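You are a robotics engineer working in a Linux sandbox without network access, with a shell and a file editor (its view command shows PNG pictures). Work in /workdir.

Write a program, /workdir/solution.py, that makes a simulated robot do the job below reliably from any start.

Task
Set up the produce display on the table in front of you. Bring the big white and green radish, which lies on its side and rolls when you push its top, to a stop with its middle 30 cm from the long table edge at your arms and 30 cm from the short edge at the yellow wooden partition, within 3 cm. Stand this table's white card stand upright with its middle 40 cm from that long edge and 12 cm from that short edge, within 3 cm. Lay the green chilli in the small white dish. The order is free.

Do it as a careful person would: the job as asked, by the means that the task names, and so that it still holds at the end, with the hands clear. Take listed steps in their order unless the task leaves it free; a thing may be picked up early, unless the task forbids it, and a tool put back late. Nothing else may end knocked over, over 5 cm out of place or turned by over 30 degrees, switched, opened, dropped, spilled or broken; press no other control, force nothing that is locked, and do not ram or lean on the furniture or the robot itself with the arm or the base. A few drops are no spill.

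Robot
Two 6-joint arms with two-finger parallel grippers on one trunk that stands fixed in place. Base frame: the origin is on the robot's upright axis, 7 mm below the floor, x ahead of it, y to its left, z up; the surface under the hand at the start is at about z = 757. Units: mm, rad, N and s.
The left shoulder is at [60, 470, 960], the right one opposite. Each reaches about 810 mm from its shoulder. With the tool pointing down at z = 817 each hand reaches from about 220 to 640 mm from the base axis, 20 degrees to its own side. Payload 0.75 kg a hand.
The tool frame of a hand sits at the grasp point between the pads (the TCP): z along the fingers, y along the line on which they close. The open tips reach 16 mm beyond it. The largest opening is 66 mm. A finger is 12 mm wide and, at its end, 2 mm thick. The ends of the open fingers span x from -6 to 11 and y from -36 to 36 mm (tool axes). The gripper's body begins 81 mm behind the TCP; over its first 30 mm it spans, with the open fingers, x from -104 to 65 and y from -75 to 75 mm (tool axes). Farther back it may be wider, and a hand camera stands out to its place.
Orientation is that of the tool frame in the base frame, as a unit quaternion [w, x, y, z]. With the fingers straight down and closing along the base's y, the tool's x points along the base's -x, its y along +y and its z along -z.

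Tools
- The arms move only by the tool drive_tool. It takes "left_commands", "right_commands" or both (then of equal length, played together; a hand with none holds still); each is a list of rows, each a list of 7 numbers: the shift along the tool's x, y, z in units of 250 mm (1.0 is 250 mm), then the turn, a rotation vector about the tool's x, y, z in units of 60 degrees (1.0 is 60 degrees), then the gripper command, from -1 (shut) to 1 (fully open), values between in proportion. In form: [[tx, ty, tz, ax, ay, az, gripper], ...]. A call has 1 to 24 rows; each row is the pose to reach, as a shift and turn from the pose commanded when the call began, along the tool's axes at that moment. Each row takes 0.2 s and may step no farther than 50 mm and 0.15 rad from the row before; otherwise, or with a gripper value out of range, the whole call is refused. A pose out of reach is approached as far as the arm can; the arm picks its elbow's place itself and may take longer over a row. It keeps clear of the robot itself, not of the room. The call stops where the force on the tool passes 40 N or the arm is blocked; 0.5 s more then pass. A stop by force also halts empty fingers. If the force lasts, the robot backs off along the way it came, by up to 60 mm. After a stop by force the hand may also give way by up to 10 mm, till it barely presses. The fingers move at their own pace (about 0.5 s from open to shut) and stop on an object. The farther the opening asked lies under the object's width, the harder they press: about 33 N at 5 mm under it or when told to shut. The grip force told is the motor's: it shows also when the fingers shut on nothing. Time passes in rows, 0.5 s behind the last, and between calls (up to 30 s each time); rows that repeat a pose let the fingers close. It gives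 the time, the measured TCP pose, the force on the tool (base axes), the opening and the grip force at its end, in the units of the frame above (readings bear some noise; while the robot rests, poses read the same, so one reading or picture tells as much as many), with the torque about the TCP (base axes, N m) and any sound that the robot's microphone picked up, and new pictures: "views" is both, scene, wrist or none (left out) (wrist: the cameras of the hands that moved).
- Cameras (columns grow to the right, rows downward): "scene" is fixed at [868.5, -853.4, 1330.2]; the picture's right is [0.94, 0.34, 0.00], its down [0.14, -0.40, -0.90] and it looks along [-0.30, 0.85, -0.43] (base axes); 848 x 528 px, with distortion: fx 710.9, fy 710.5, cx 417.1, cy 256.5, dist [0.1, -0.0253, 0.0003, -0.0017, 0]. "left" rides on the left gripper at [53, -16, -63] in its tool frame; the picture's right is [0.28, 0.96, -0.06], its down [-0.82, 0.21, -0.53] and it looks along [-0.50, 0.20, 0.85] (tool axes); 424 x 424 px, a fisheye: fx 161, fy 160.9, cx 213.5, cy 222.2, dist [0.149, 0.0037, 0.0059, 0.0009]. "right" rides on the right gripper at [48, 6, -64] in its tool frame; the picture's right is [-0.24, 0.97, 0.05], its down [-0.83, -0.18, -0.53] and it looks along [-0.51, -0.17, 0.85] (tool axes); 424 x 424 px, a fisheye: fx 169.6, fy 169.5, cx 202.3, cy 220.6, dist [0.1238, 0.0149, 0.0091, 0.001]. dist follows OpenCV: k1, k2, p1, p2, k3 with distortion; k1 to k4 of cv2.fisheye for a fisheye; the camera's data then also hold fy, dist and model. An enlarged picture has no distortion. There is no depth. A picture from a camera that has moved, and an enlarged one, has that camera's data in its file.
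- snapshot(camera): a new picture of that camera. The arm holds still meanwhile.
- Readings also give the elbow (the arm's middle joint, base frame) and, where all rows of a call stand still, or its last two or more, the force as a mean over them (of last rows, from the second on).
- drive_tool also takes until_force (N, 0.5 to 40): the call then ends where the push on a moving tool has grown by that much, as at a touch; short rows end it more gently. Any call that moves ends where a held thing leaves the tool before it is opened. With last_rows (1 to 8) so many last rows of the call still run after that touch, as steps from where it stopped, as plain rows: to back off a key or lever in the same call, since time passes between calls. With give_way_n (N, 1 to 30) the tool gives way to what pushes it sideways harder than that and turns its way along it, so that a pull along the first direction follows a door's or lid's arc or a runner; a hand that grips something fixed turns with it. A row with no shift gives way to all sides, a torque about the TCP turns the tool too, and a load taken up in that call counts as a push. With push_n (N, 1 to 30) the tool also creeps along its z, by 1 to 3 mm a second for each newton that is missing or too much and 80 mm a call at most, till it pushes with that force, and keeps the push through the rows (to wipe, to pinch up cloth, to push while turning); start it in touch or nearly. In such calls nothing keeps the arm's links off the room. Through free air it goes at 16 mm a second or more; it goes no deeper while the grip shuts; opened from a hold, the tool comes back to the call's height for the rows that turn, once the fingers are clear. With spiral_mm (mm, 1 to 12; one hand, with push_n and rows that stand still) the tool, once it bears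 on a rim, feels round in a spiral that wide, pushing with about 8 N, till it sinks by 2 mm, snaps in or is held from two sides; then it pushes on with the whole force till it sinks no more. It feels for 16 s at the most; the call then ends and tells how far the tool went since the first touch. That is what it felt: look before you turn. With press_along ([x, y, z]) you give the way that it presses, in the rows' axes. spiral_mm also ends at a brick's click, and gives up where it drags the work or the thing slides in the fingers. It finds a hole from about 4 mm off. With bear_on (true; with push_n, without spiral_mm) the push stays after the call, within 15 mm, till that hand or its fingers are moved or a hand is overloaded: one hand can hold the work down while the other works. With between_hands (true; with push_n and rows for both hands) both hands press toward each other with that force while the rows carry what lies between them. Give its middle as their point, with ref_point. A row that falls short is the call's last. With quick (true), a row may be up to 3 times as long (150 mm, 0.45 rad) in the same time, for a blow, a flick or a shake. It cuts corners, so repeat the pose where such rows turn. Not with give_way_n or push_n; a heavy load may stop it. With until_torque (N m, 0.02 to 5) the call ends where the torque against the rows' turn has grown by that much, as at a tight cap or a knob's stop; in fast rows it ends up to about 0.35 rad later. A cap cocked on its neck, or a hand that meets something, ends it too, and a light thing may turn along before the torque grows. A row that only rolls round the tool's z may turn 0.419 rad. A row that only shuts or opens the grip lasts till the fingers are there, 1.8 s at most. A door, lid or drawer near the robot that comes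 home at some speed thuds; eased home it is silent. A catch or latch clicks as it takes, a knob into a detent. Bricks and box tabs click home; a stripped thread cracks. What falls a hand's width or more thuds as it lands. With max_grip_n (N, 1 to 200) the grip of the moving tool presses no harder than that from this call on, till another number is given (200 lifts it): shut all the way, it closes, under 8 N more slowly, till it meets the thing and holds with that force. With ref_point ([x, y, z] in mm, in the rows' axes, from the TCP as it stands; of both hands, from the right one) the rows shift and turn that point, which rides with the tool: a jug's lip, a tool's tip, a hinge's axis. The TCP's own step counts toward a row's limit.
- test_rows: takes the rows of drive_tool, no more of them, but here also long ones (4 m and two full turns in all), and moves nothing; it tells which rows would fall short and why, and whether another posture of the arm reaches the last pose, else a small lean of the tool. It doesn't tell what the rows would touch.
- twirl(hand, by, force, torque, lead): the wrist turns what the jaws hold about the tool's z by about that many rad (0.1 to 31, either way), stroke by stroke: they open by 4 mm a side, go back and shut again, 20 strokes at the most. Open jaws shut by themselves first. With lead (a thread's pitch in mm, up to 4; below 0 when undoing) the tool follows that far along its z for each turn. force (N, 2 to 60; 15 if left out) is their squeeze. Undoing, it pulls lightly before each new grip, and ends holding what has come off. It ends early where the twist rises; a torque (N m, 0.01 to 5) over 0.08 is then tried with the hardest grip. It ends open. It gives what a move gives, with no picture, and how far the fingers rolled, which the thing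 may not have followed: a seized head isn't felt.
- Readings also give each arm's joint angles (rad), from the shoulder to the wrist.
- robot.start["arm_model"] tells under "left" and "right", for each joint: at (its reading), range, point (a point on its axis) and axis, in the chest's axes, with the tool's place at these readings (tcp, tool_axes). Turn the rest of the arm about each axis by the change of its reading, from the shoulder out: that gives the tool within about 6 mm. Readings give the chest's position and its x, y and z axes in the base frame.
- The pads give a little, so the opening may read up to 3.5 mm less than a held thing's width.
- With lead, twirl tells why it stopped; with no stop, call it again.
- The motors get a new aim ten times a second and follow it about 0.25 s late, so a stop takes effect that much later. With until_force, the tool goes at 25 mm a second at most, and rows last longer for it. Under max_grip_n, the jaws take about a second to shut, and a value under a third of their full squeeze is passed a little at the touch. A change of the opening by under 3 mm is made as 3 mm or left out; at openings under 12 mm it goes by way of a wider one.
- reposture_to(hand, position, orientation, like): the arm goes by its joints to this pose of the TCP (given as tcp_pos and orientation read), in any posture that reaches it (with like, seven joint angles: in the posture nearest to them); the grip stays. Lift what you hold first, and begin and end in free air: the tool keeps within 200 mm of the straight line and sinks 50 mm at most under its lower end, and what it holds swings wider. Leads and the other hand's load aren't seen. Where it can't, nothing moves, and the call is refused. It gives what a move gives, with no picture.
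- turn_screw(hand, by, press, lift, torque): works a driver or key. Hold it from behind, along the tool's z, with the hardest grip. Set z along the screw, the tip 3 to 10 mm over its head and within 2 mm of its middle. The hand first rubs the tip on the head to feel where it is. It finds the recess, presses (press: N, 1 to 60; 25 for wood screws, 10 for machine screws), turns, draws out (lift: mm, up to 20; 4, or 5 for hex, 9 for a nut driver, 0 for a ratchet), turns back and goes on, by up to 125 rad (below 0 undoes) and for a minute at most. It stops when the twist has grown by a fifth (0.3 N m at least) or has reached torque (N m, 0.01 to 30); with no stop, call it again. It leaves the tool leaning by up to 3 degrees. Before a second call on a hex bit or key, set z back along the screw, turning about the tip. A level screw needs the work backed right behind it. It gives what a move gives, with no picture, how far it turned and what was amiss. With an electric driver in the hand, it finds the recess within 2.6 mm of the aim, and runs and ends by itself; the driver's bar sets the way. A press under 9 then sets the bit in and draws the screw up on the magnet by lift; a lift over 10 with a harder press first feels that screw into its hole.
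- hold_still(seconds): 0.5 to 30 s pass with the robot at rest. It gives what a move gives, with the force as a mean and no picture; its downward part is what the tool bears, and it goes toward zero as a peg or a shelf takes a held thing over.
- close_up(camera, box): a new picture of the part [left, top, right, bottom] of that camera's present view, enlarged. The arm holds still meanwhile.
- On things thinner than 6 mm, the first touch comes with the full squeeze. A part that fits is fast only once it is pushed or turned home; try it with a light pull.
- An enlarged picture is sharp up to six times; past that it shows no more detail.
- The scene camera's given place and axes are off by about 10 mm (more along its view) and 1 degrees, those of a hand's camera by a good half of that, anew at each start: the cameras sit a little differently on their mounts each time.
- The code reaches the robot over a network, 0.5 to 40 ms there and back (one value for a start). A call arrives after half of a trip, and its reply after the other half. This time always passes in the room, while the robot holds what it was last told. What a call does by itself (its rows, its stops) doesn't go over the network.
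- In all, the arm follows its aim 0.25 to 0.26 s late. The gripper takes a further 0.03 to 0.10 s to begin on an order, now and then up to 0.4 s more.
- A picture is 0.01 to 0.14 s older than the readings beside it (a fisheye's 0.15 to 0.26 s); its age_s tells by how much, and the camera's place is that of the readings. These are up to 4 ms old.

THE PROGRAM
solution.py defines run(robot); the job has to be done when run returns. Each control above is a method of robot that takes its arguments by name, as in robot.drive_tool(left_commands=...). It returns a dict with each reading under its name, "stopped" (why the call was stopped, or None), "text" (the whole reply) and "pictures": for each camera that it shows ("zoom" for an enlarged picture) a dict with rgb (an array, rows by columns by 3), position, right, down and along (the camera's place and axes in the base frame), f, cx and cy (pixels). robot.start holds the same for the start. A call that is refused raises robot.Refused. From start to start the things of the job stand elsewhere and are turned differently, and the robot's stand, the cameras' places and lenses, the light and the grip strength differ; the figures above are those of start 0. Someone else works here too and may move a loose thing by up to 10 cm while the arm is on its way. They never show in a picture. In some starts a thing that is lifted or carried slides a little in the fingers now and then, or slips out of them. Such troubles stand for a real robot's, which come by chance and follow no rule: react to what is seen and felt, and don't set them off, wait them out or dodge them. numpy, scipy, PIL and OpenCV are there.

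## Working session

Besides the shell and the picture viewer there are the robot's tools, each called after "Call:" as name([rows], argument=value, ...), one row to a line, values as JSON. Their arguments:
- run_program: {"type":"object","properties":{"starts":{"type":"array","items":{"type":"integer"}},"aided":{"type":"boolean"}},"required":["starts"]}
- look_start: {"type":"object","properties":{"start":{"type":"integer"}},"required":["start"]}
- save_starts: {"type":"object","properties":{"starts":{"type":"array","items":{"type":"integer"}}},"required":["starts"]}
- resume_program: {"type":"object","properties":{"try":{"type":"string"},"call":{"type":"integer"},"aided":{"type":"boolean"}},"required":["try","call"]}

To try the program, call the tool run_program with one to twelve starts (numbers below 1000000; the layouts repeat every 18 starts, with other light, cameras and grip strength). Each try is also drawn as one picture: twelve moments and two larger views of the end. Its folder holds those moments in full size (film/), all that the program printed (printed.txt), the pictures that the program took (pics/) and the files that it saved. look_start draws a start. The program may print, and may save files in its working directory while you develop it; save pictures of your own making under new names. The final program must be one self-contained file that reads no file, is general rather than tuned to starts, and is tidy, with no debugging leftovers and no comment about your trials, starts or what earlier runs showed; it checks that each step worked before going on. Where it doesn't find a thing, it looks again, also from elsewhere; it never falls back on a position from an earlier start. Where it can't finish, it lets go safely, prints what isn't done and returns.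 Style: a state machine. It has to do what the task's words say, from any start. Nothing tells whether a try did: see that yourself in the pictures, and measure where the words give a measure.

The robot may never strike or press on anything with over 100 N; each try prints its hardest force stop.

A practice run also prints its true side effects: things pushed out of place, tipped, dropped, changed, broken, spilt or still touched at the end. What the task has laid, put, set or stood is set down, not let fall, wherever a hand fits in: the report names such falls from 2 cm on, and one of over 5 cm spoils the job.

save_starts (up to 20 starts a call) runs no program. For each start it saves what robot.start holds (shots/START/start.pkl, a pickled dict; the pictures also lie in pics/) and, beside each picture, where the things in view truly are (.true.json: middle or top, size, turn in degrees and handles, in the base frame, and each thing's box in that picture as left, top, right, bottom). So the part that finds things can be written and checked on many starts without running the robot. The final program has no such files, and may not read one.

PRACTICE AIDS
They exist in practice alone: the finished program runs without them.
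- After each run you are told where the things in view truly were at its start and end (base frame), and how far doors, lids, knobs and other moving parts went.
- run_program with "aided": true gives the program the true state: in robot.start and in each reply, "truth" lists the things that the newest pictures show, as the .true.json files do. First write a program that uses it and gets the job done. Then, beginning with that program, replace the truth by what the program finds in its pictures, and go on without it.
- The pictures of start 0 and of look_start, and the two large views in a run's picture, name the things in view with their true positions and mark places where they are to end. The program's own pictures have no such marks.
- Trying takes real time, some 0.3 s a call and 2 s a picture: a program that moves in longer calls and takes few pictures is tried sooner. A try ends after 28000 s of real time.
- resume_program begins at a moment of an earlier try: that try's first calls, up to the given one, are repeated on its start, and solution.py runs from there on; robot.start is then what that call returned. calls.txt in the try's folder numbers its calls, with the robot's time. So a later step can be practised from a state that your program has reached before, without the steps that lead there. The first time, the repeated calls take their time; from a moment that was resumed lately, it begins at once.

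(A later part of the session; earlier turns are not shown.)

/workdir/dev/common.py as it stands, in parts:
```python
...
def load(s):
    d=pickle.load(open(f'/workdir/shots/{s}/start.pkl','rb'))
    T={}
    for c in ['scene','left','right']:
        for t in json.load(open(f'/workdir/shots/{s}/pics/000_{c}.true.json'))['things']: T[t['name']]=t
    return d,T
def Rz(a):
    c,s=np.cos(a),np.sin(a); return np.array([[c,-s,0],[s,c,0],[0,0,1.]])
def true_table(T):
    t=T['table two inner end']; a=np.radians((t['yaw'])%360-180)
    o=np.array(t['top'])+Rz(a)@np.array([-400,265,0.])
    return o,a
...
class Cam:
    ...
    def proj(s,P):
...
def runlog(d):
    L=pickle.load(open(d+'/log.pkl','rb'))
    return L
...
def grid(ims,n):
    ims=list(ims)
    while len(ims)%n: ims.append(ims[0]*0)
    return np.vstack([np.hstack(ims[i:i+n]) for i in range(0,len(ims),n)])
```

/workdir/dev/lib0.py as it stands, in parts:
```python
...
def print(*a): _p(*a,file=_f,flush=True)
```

View /workdir/out/a.png

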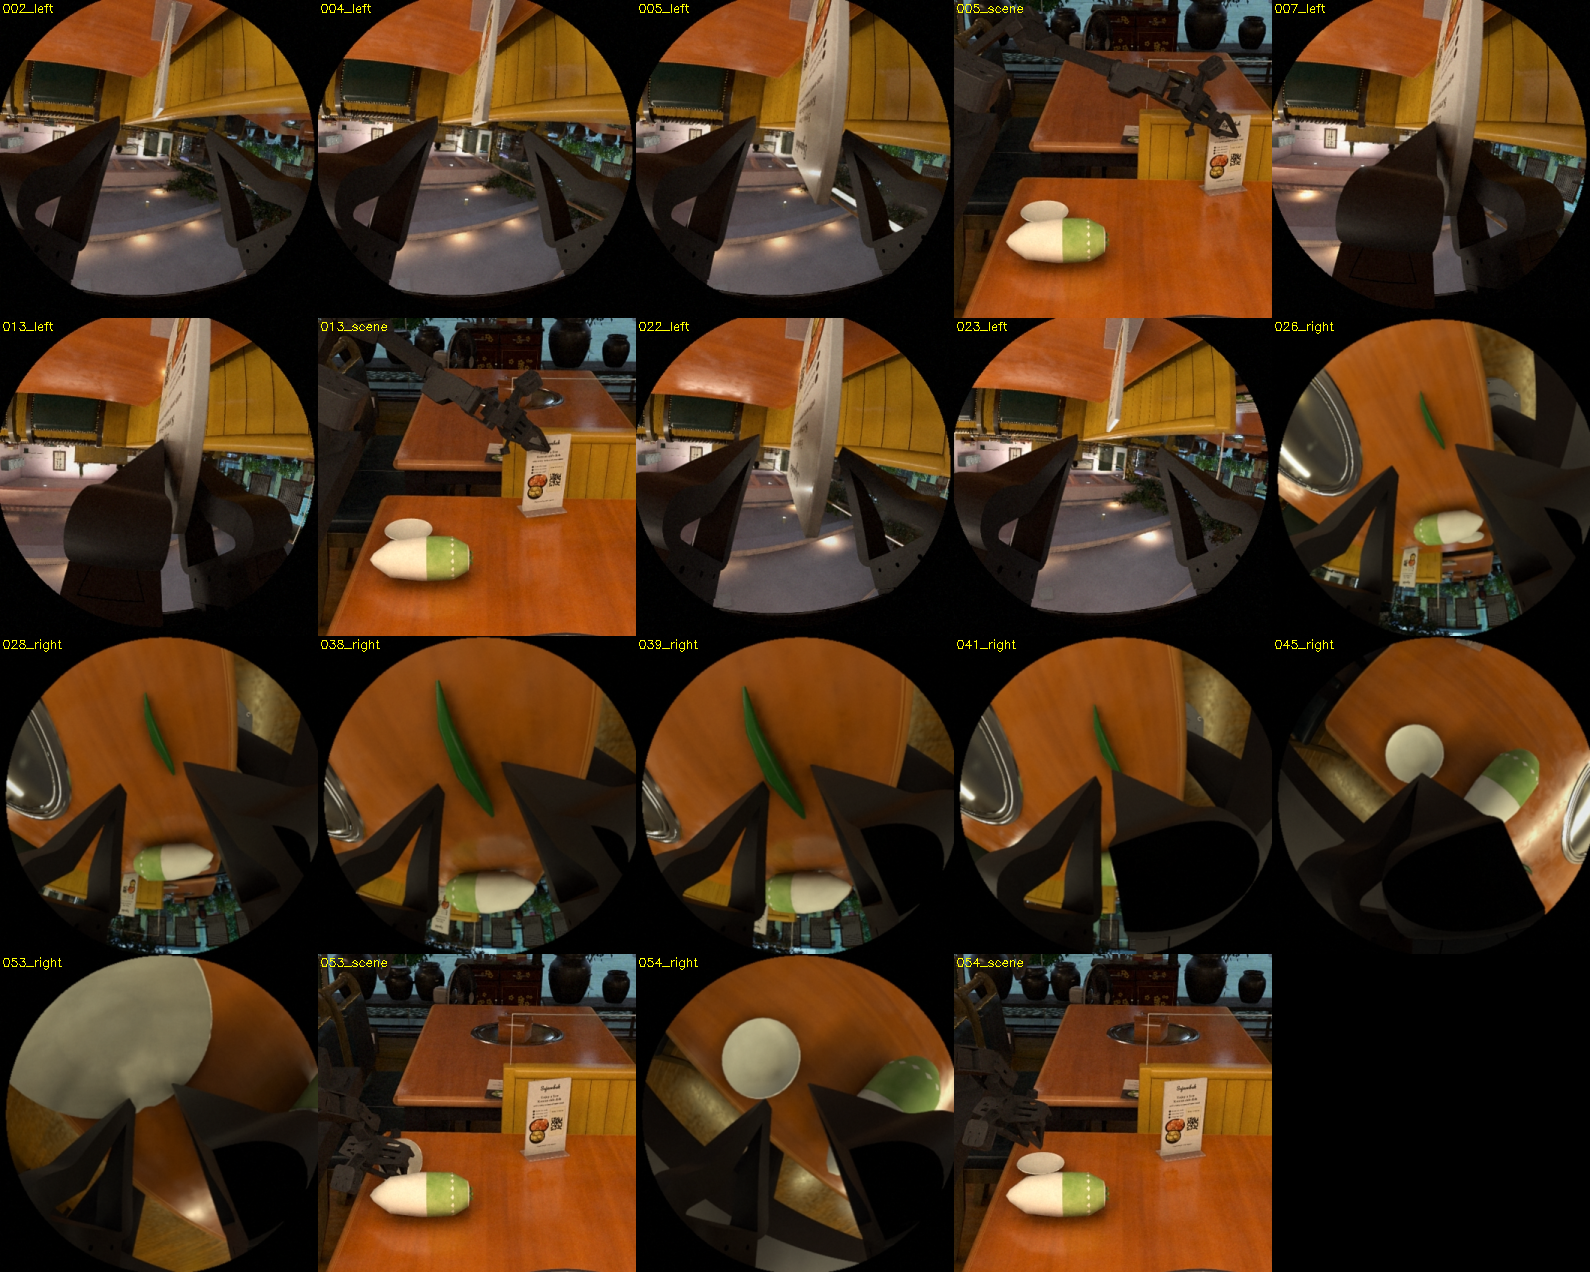

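```bash
cd /workdir; cat > dev/kin.py <<'E'
import numpy as np
from scipy.spatial.transform import Rotation as Rot
def rot(w):
    t=np.linalg.norm(w)
    if t<1e-12: return np.eye(3)
    x,y,z=w/t; K=np.array([[0,-z,y],[z,0,-x],[-y,x,0]]); return np.eye(3)+np.sin(t)*K+(1-np.cos(t))*K@K
class Kin:
    def __init__(s,start,h):
        m=start['arm_model'][h]; s.idx=[i for i,a in enumerate(m['axis']) if np.any(a)]
        c=np.array(start['chest position']);C=np.array(start['chest axes']).T
        s.at=np.array(m['at'])[s.idx]; s.rng=np.array(m['range'])[s.idx]; s.pt=c+np.array(m['point'])[s.idx]@C.T; s.ax=np.array(m['axis'])[s.idx]@C.T
        s.ax/=np.linalg.norm(s.ax,axis=1)[:,None]
        s.tcp=c+C@m['tcp']; s.R=C@np.array(m['tool_axes']).T
    def fk(s,q):
        R=np.eye(3);t=np.zeros(3);P=[];A=[]
        for p,a,d in zip(s.pt,s.ax,q-s.at):
            P.append(R@p+t);A.append(R@a);M=rot(a*d);t=t+R@(p-M@p);R=R@M
        p=R@s.tcp+t;A=np.array(A)
        return p,R@s.R,np.vstack([np.cross(A,p-np.array(P)).T,A.T])
    def ik(s,p,R,q):
        for i in range(20):
            a,A,J=s.fk(q);e=np.r_[p-a,Rot.from_matrix(R@A.T).as_rotvec()]
            q=q+np.linalg.lstsq(J,e,rcond=None)[0]
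        return q
E
python3 - <<'E'
import sys; sys.path.insert(0,'dev')
from common import *; from kin import *
np.set_printoptions(precision=2)
for run in ['005_start0','005_start8']:
  L=runlog('runs/'+run); h='left'; K=Kin(L[0],h); prev=K.at
  for r in L[2:18]:
    q=np.array(r[h+'_joint angles'])[K.idx]; p,R,_=K.fk(q); qc=K.ik(*r['cmd'][h],q)
    print(p-r[h+'_tcp_pos'],'move',np.round(np.degrees(qc-prev)),'lag',np.degrees(q-qc)); prev=qc
E
```

```text
[ 0.05 -0.16  0.25] move [ -6.   5. -15.   0.   9.  -6.] lag [ 0.11 -0.55  0.38 -0.03 -0.01  0.12]
[-0.45 -0.58  0.45] move [  3.   5.  -5.   0. -35.   3.] lag [-0.06 -0.52  0.21  0.08  0.37 -0.14]
[ 0.31  0.36 -0.15] move [19.  3. -3.  0. 14. 19.] lag [-0.03 -0.37  0.12 -0.44  0.24 -0.01]
[0.34 0.34 0.39] move [-20.   4.   1.   0.  13.  20.] lag [ 0.06 -0.54  0.31 -0.05  0.01 -0.21]
[-0.18 -0.08  0.01] move [  0.   0.  -0.  -0.   0. -80.] lag [-0.   -0.45  0.28  0.12  0.07  0.09]
[-0.16 -0.45 -0.04] move [  0.  -0.   0.  -0.  -0. -50.] lag [-0.01 -0.33  0.05  0.15  0.15  0.29]
[-0.36 -0.72  0.64] move [  2.   5.   0.   0. -42.  92.] lag [-0.26 -0.38  0.1   0.54  0.73 -0.51]
[ 0.17 -0.3  -0.38] move [  6. -17.  36.  -0.  21.   6.] lag [-0.    1.39 -0.38 -0.21 -0.33  0.14]
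[ 0.18 -0.2   0.23] move [  0.   6.   8.   0. -14.  -0.] lag [-0.   -0.73 -0.32 -0.21  0.25  0.15]
[-0.16 -0.24 -0.62] move [  0.   0.  -0.  -0.   0. -60.] lag [-0.01 -0.51 -0.03 -0.16  0.24  0.41]
[-0.05  0.36 -0.6 ] move [ 19.  23. -44.   0.   3.  79.] lag [-0.26 -0.24  0.14 -0.04  0.29 -0.39]
[-0.32 -0.7   0.75] move [-15.  -1.  -1.  -0.   6. -15.] lag [ 0.14  0.54 -0.03 -0.04  0.25  0.28]
[ 0.26 -0.18 -0.82] move [-22. -11.   2.  -0.  -1. -22.] lag [0.05 1.93 0.43 0.09 0.09 0.19]
[0.2  0.11 0.61] move [  8. -17.   6.   0.  35.   8.] lag [-0.3   1.45 -0.59 -0.14 -0.13 -0.05]
[-0.13 -0.44  0.52] move [ 0. -0.  0. -0. -0.  0.] lag [-0.18  1.45 -0.59 -0.14  0.1  -0.05]
[-0.04 -0.29 -0.42] move [-0.  0. -0. -0.  0. -0.] lag [-0.18  1.39 -0.36  0.09  0.1  -0.05]
[0.3  0.46 0.03] move [ -2.   6. -14.  -0.   7.  -3.] lag [-0.31 -0.36  0.23  0.1  -0.29 -0.36]
[ 0.06  0.45 -0.79] move [  5.   8. -12.   0. -26.   5.] lag [-0.19 -0.33  0.37 -0.02  0.26  0.06]
[ 0.39  0.11 -0.49] move [20.  2. -1.  0. 17. 20.] lag [ 0.08 -0.02  0.11 -0.61 -0.14  0.2 ]
[-0.1  -0.17  0.2 ] move [-22.   3.   4.   0.   5.  18.] lag [ 0.32 -0.58  0.76 -0.04 -0.76 -0.03]
[ 0.07 -0.01  0.19] move [  0.   0.  -0.  -0.   0. -80.] lag [ 0.01 -0.07 -0.26  0.01  0.18  0.03]
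[0.37 0.35 0.49] move [  0.  -0.   0.  -0.  -0. -50.] lag [-0.11 -0.05 -0.29  0.04  0.11 -0.05]
[ 0.02  0.09 -0.12] move [  4.   7.  -6.   0. -33.  94.] lag [-0.21 -0.58  0.58  0.26  0.13 -0.47]
[-0.13  0.08  0.16] move [  4. -22.  46.   0.   8.   4.] lag [-0.17  1.38 -0.71 -0.2   0.12 -0.09]
[0.05 0.16 0.13] move [  0.   7.   8.   0. -14.  -0.] lag [ 0.12 -0.85 -0.58 -0.2   0.5   0.21]
[ 0.22  0.08 -0.05] move [  0.  -0.   0.  -0.   0. -60.] lag [ 0.1  -0.56 -0.19 -0.09  0.04  0.28]
[-0.32  0.11 -0.17] move [ 23.  28. -53.   0.  21.  83.] lag [-0.18 -0.06 -0.1  -0.33  0.25 -0.33]
[-0.29  0.36 -0.34] move [-16.  -1.  -0.  -0.   1. -16.] lag [ 0.02  0.27  0.13 -0.03  0.21  0.1 ]
[-0.18 -0.27 -0.17] move [-23. -11.   1.  -0.  -7. -23.] lag [0.44 1.57 0.14 0.1  0.79 0.46]
[-0.05  0.25 -0.18] move [  6. -22.  14.   0.  28.   6.] lag [-0.37  1.41 -0.69 -0.02  0.23 -0.13]
[-0.04  0.6   0.62] move [ 0.  0.  0.  0. -0.  0.] lag [-0.19  1.3  -0.69 -0.02  0.23  0.04]
[-0.08  0.79 -0.06] move [-0.  0. -0. -0.  0. -0.] lag [-0.19  1.3  -0.57  0.1   0.23  0.04]
```

```bash
cd /workdir; cat > dev/ba.py <<'E'
import sys; sys.path.insert(0,'/workdir/dev')
from common import *; from kin import *
from scipy.ndimage import map_coordinates,gaussian_filter1d
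import copy
def qR(q): return Rot.from_quat(list(q[1:])+[q[0]]).as_matrix()
def finger_mask(c,p,R,w):
    m=np.zeros(c.rgb.shape[:2],np.uint8)
    for sg in(1,-1):
        rings=[]
        for z in np.linspace(22,-60,12):
            k=(16-z)
            x0,x1,y0,y1=-10-.3*k,15+.22*k,w/2-5,w/2+9+.45*k
            t=np.linspace(0,1,6)
            ring=np.array([[x,sg*y,z] for x in x0+(x1-x0)*t for y in y0+(y1-y0)*t])
            P=p+ring@R.T; d=P-c.p; ok=d@c.R[:,2]>.1*np.linalg.norm(d,axis=1)
            rings.append(c.proj(P[ok]))
        for a,b in zip(rings,rings[1:]):
            if len(a)+len(b)>2: cv2.fillConvexPoly(m,cv2.convexHull(np.vstack([a,b]).astype(np.int32)),1)
    yy,xx=np.mgrid[:424,:424]
    m[np.hypot(xx-c.cx,yy-c.cy)>204]=1
    m[:3]=m[-3:]=1;m[:,:3]=m[:,-3:]=1
    return m
def outline(g,eye):
    W,L,rho,gx,gy,gr=g; P=[];T=[];I=[]
    for i,(a,b,n) in enumerate((([0,-L],[0,0],64),([0,0],[W,0],48),([W,0],[W,-L],32),([W,-L],[0,-L],12))):
        a,b=np.array(a+[0.]),np.array(b+[0.]); d=(b-a)/np.linalg.norm(b-a); out=np.array([-d[1],d[0],0])
        ax=a-rho*out-[0,0,rho]; e=eye-ax; eo,ez=e@out,e[2]
        ang=np.arctan2(ez,eo)-np.arccos(rho/np.hypot(eo,ez))
        off=rho*(np.cos(ang)*out+np.array([0,0,np.sin(ang)]))
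        P.append(ax+off+d*np.linspace(25,np.linalg.norm(b-a)-25,n)[:,None]);T.append(np.tile(d,(n,1)));I+=[i]*n
    t=np.linspace(0,2*np.pi,30,endpoint=False)
    P.append(np.c_[gx+gr*np.cos(t),gy+gr*np.sin(t),0*t+1]);T.append(np.c_[np.sin(t),-np.cos(t),0*t]);I+=[4]*30
    return np.vstack(P),np.vstack(T),np.array(I)
def cam_at(v,tab,arm,eps):
    xi=v['J']@arm[:6]+eps; M=rot(xi[3:]); R=M@v['R']; p=v['p']+xi[:3]
    c=copy.copy(v['c']); cp=p+R@(v['R'].T@(c.p-v['p'])+arm[6:9]); cR=R@rot(arm[9:12])@v['R'].T@c.R
    Q=Rz(-tab[3]); c.p=Q@(cp-tab[:3]); c.R=Q@cR; return c
def measure(v,c,g,N):
    P,T,I=outline(g,c.p); d=P-c.p; ok=d@c.R[:,2]>.35*np.linalg.norm(d,axis=1)
    u=c.proj(P); t=c.proj(P+T)-u; t/=np.linalg.norm(t,axis=1)[:,None]; n=np.c_[t[:,1],-t[:,0]]
    s=np.arange(-N-3,N+3.1,.5); pts=u[:,None]+n[:,None]*s[None,:,None]
    bad=map_coordinates(v['m'],[pts[...,1],pts[...,0]],order=0,cval=1)
    prof=np.stack([map_coordinates(v['im'][...,k],[pts[...,1],pts[...,0]],order=1) for k in range(3)],-1)
    f=prof[...,0]-.6*prof[...,2]; sat=(prof[...,0]-prof[...,2])/(prof[...,0]+10)
    f=np.where((I==4)[:,None],-150*sat,f)
    gr=-gaussian_filter1d(f,1.2,axis=1,order=1)*2
    sc=gr*np.exp(-.5*(s/N)**2)*(bad==0); sc[:,:6]=0; sc[:,-6:]=0
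    k=sc.argmax(1).clip(1,len(s)-2); r=np.arange(len(k))
    for _ in range(3): k=(k+(gr[r,k+1]>gr[r,k])-(gr[r,k-1]>gr[r,k])*1).clip(1,len(s)-2)
    a,b,cc=gr[r,k-1],gr[r,k],gr[r,k+1]; off=s[k]+.25*(a-cc)/np.minimum(a-2*b+cc,-1e-6)
    # partition behind
    lam=(55-c.p[1])/np.maximum(d[:,1],1e-3); back=(I==1)&(c.p[0]+lam*d[:,0]>270)&(c.p[2]+lam*d[:,2]>-700)
    ok&=(b>4)&(b>=a)&(b>=cc)&(bad[:,len(s)//2]==0)&(bad[r,k]==0)&~back
    idx=np.where(ok)[0]; keep=[]
    for i in idx:
        if not keep or np.linalg.norm(u[i]-u[keep[-1]])>6: keep.append(i)
    keep=np.array(keep,int)
    return keep,(u+n*off[:,None])[keep],n[keep]
def views(run):
    L=runlog(run); V=[]
    K={h:Kin(L[0],h) for h in('left','right')}
    for r in L:
        for h,p in r['pictures'].items():
            if h not in K: continue
            st=r['state']; q=np.array(st[h+'_joint angles'])[K[h].idx]; c=Cam(p); v=dict(h=h,c=c,q=q,J=K[h].fk(q)[2],p=np.array(st[h+'_tcp_pos']),R=qR(st[h+'_orientation']))
            v['m']=finger_mask(c,v['p'],v['R'],st[h+'_grip_width']); v['im']=cv2.GaussianBlur(c.rgb.astype(np.float32),(0,0),.7); V.append(v)
    return V
def ba(V,tab0,g0,sg,se,sarm,stab,Ns=(20,14,10,6,4,3,3,3)):
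    n=len(V); x=np.r_[tab0,g0,np.zeros(24),np.zeros(6*n)]; x0=x.copy(); sig=np.r_[stab,sg,sarm,sarm,np.tile(se,n)]
    for N in Ns:
        H=np.diag(1/sig**2); bb=-(x-x0)/sig**2; res=[]
        for i,v in enumerate(V):
            o=10+12*(v['h']=='right'); ids=np.r_[0:10,o:o+12,34+6*i:40+6*i]
            def cm(y): return cam_at(v,y[:4],y[10:22],y[22:])
            y=x[ids]; keep,u,nn=measure(v,cm(y),y[4:10],N); v['fit']=cm(y); v['u']=u
            def f(y):
                c=cm(y); return ((c.proj(outline(y[4:10],c.p)[0][keep])-u)*nn).sum(1)
            r=f(y); J=np.array([(f(y+np.eye(28)[k]*sig[ids][k]*.01)-r)/(sig[ids][k]*.01) for k in range(28)]).T
            s=max(N/5,.7); w=1/s**2/(1+(r/s)**2)
            H[np.ix_(ids,ids)]+=J.T@(J*w[:,None]); bb[ids]-=J.T@(w*r); res+=list(r); v['r']=r
        x=x+np.linalg.solve(H,bb)
    return x,np.array(res),np.sqrt(np.diag(np.linalg.inv(H)))
D=np.radians
if __name__=='__main__':
  np.set_printoptions(precision=1)
  for s in (0,1,8,15):
    V=views(f'runs/005_start{s}'); d,T=load(s); o,a=true_table(T)
    x,res,sd=ba(V,np.r_[o,a],[785,1290,12,395,-720,187],[20,20,8,15,15,8],[3,3,3,D(1),D(1),D(1)],[D(1)]*3+[D(2.5)]*3+[5,5,5,D(.6),D(.6),D(.6)],[20,20,20,D(2)])
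    print(s,'tab',Rz(-a)@(x[:3]-o),np.degrees(x[3]-a).round(2),sd[:3],'g',x[4:10],'res',np.median(abs(res)).round(2))
    for k in(10,22): print('   dq',np.degrees(x[k:k+6]),'mount',x[k+6:k+9],np.degrees(x[k+9:k+12]))
    E=x[34:].reshape(-1,6)*[1,1,1,57.3,57.3,57.3]; print('   eps rms',np.sqrt((E**2).mean(0)).round(2),abs(E).max(0))
    for h,k in(('left',10),('right',22)):
        X=np.array([v['J']@x[k:k+6]+x[34+6*i:40+6*i] for i,v in enumerate(V) if v['h']==h])*[1,1,1,57.3,57.3,57.3]; print('   tcp err',X.mean(0),X.std(0))
    if s==8:
        ims=[]
        for v in V[2::3][:8]:
            im=v['c'].rgb[...,::-1].copy(); im[v['m']>0,0]+=50
            for u,r in zip(v['u'],v['r']): cv2.circle(im,(int(round(u[0])),int(round(u[1]))),1,(0,255,0) if abs(r)<1 else (255,0,255),-1)
            ims.append(im)
        cv2.imwrite('out/a.png',grid(ims,4))
E
time python3 dev/ba.py
```

```text
0 tab [ 4.5  1.  -1.1] 0.56 [3.2 2.9 4. ] g [ 788.5 1283.5   10.7  394.1 -736.4  187.3] res 0.14
   dq [-0.2  0.3  0.   0.1 -0.3  3.8] mount [-6.8  6.1  5.2] [-0.2 -0.  -0.3]
   dq [ 0.5 -0.   0.1 -0.8 -1.6 -1. ] mount [-3.7  3.8 -6.4] [ 0.4 -0.4 -0.1]
   eps rms [0.8 0.9 0.8 0.1 0.1 0.1] [2.  2.3 2.2 0.3 0.4 0.3]
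   tcp err [ 1.9  0.5 -2.3 -0.4  0.5  3.8] [0.8 0.6 0.7 0.7 0.6 0.3]
   tcp err [ 2.2  4.5  0.6  0.3 -1.8  1.4] [1.7 1.4 1.6 0.3 0.3 0.2]
1 tab [ 4.8 10.7  1.7] -0.3 [3.2 2.8 4.1] g [ 787.8 1278.6   14.2  392.9 -732.1  186.5] res 0.09
   dq [ 0.  -0.5  0.1 -0.7  1.4  1.7] mount [ 0.7  2.2 -3.3] [ 0.1  0.  -0.1]
   dq [-1.4 -0.2  0.1  5.   0.   2.2] mount [ 1.   0.2 -0.5] [-0.5  0.2  0.1]
   eps rms [0.5 0.6 0.6 0.1 0.1 0.1] [1.7 1.6 1.4 0.4 0.3 0.4]
   tcp err [-3.5  4.9  2.6  1.   0.6  1.7] [1.1 0.7 0.8 0.3 0.3 0.3]
   tcp err [-1.8  1.9  1.8  4.   3.6 -3.6] [3.3 2.9 0.7 0.6 1.  1.4]
8 tab [-0.4  2.5 -2.2] 0.66 [3.5 3.  4.1] g [ 784.9 1277.4   12.3  391.9 -732.   186. ] res 0.14
   dq [-0.3 -0.1  0.2 -0.   2.3 -4.7] mount [ 5.2 -5.1 -3.1] [ 0.2 -0.   0.3]
   dq [ 1.  -0.1  0.4 -0.9 -1.7 -0.1] mount [ 0.1 -2.  -0.8] [ 0.1 -0.1  0. ]
   eps rms [0.5 0.7 0.8 0.1 0.1 0.2] [1.3 1.8 2.2 0.3 0.2 0.5]
   tcp err [-5.5  6.6 -0.6  1.6  1.6 -4.4] [1.6 1.  1.7 0.8 0.5 0.2]
   tcp err [-1.5  6.2  0.2  0.4 -1.6  1.1] [2.9 1.4 2.  0.2 0.1 0.3]
15 tab [-1.9 -6.5 -1.9] 1.01 [3.3 2.8 4. ] g [ 788.7 1291.9   16.8  393.8 -730.9  185.6] res 0.22
   dq [-0.   0.8 -0.5  0.3  0.9  2.8] mount [-1.9 -2.8  0.1] [-0.3  0.2 -0.1]
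   dq [-2.9  1.9 -1.8  4.2 -0.1 -0.8] mount [-4.3 -1.8  4.2] [ 0.2  0.3 -0. ]
   eps rms [2.6 1.8 2.3 0.3 0.3 0.6] [7.  4.8 8.4 0.8 0.6 1.6]
   tcp err [-1.  -0.7 -3.9  0.6  1.2  2.8] [2.3 1.3 2.4 0.5 0.3 0.4]
   tcp err [11.3  3.6 -3.6  2.7  2.9 -2.5] [5.1 2.6 4.2 0.5 0.4 1.6]
real	0m15.223s
user	0m15.269s
sys	0m0.354s
```

View /workdir/out/a.png

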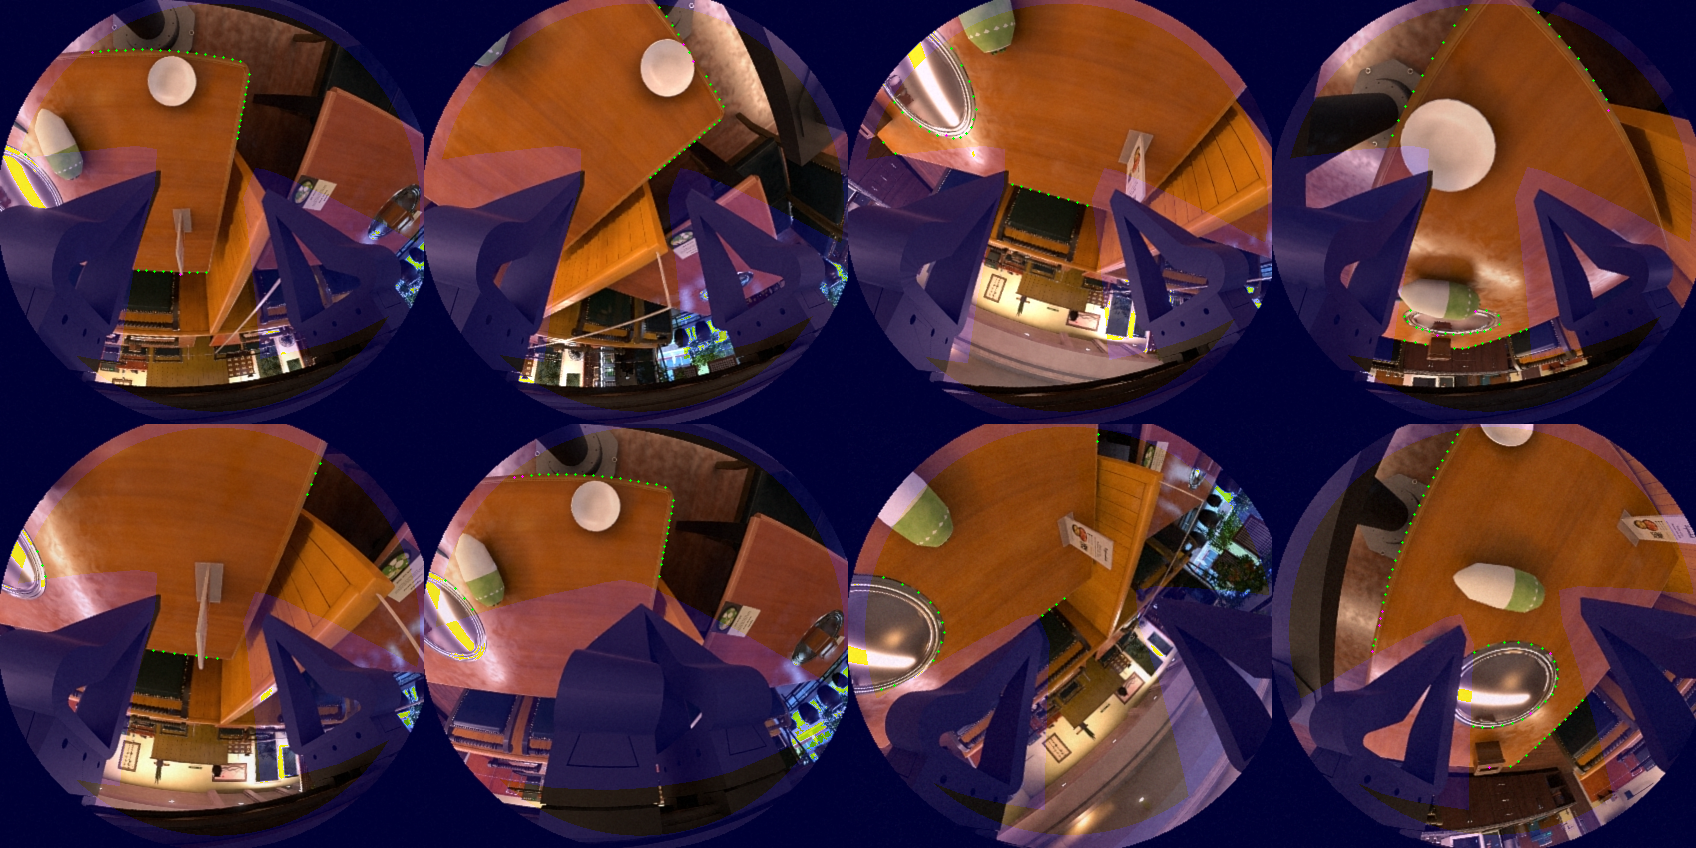

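```bash
cd /workdir; python3 - <<'E'
import sys; sys.path.insert(0,'dev')
from ba import *
s=15
V=views(f'runs/005_start{s}'); d,T=load(s); o,a=true_table(T)
x,res,sd=ba(V,np.r_[o,a],[785,1290,12,395,-720,187],[20,20,8,15,15,8],[3,3,3,D(1),D(1),D(1)],[D(1)]*3+[D(2.5)]*3+[5,5,5,D(.6),D(.6),D(.6)],[20,20,20,D(2)])
sc=[np.mean(abs(v['r'])>1) for v in V]; print(np.round(sc,2))
ims=[]
for i in np.argsort(sc)[::-1][[0,1,3,5]]:
    v=V[i]; im=v['c'].rgb[...,::-1].copy()
    for u in v['fit'].proj(outline(x[4:10],v['fit'].p)[0]): cv2.circle(im,(int(round(u[0])),int(round(u[1]))),0,(255,255,0),-1)
    for u,r in zip(v['u'],v['r']): cv2.circle(im,(int(round(u[0])),int(round(u[1]))),1,(0,255,0) if abs(r)<1 else (255,0,255),-1)
    ims.append(im)
cv2.imwrite('out/a.png',grid(ims,4))
E
```

```text
[0.  0.  0.2 0.  0.3 0.1 0.2 0.  0.  0.1 0.  0.1 0.2 0.1 0.  0.2 0.2 0.2 0.4 0.1 0.  0.  0.1 0.1 0.3 0.1 0.1 0.  0.2 0.4 0.6 0.5]
```

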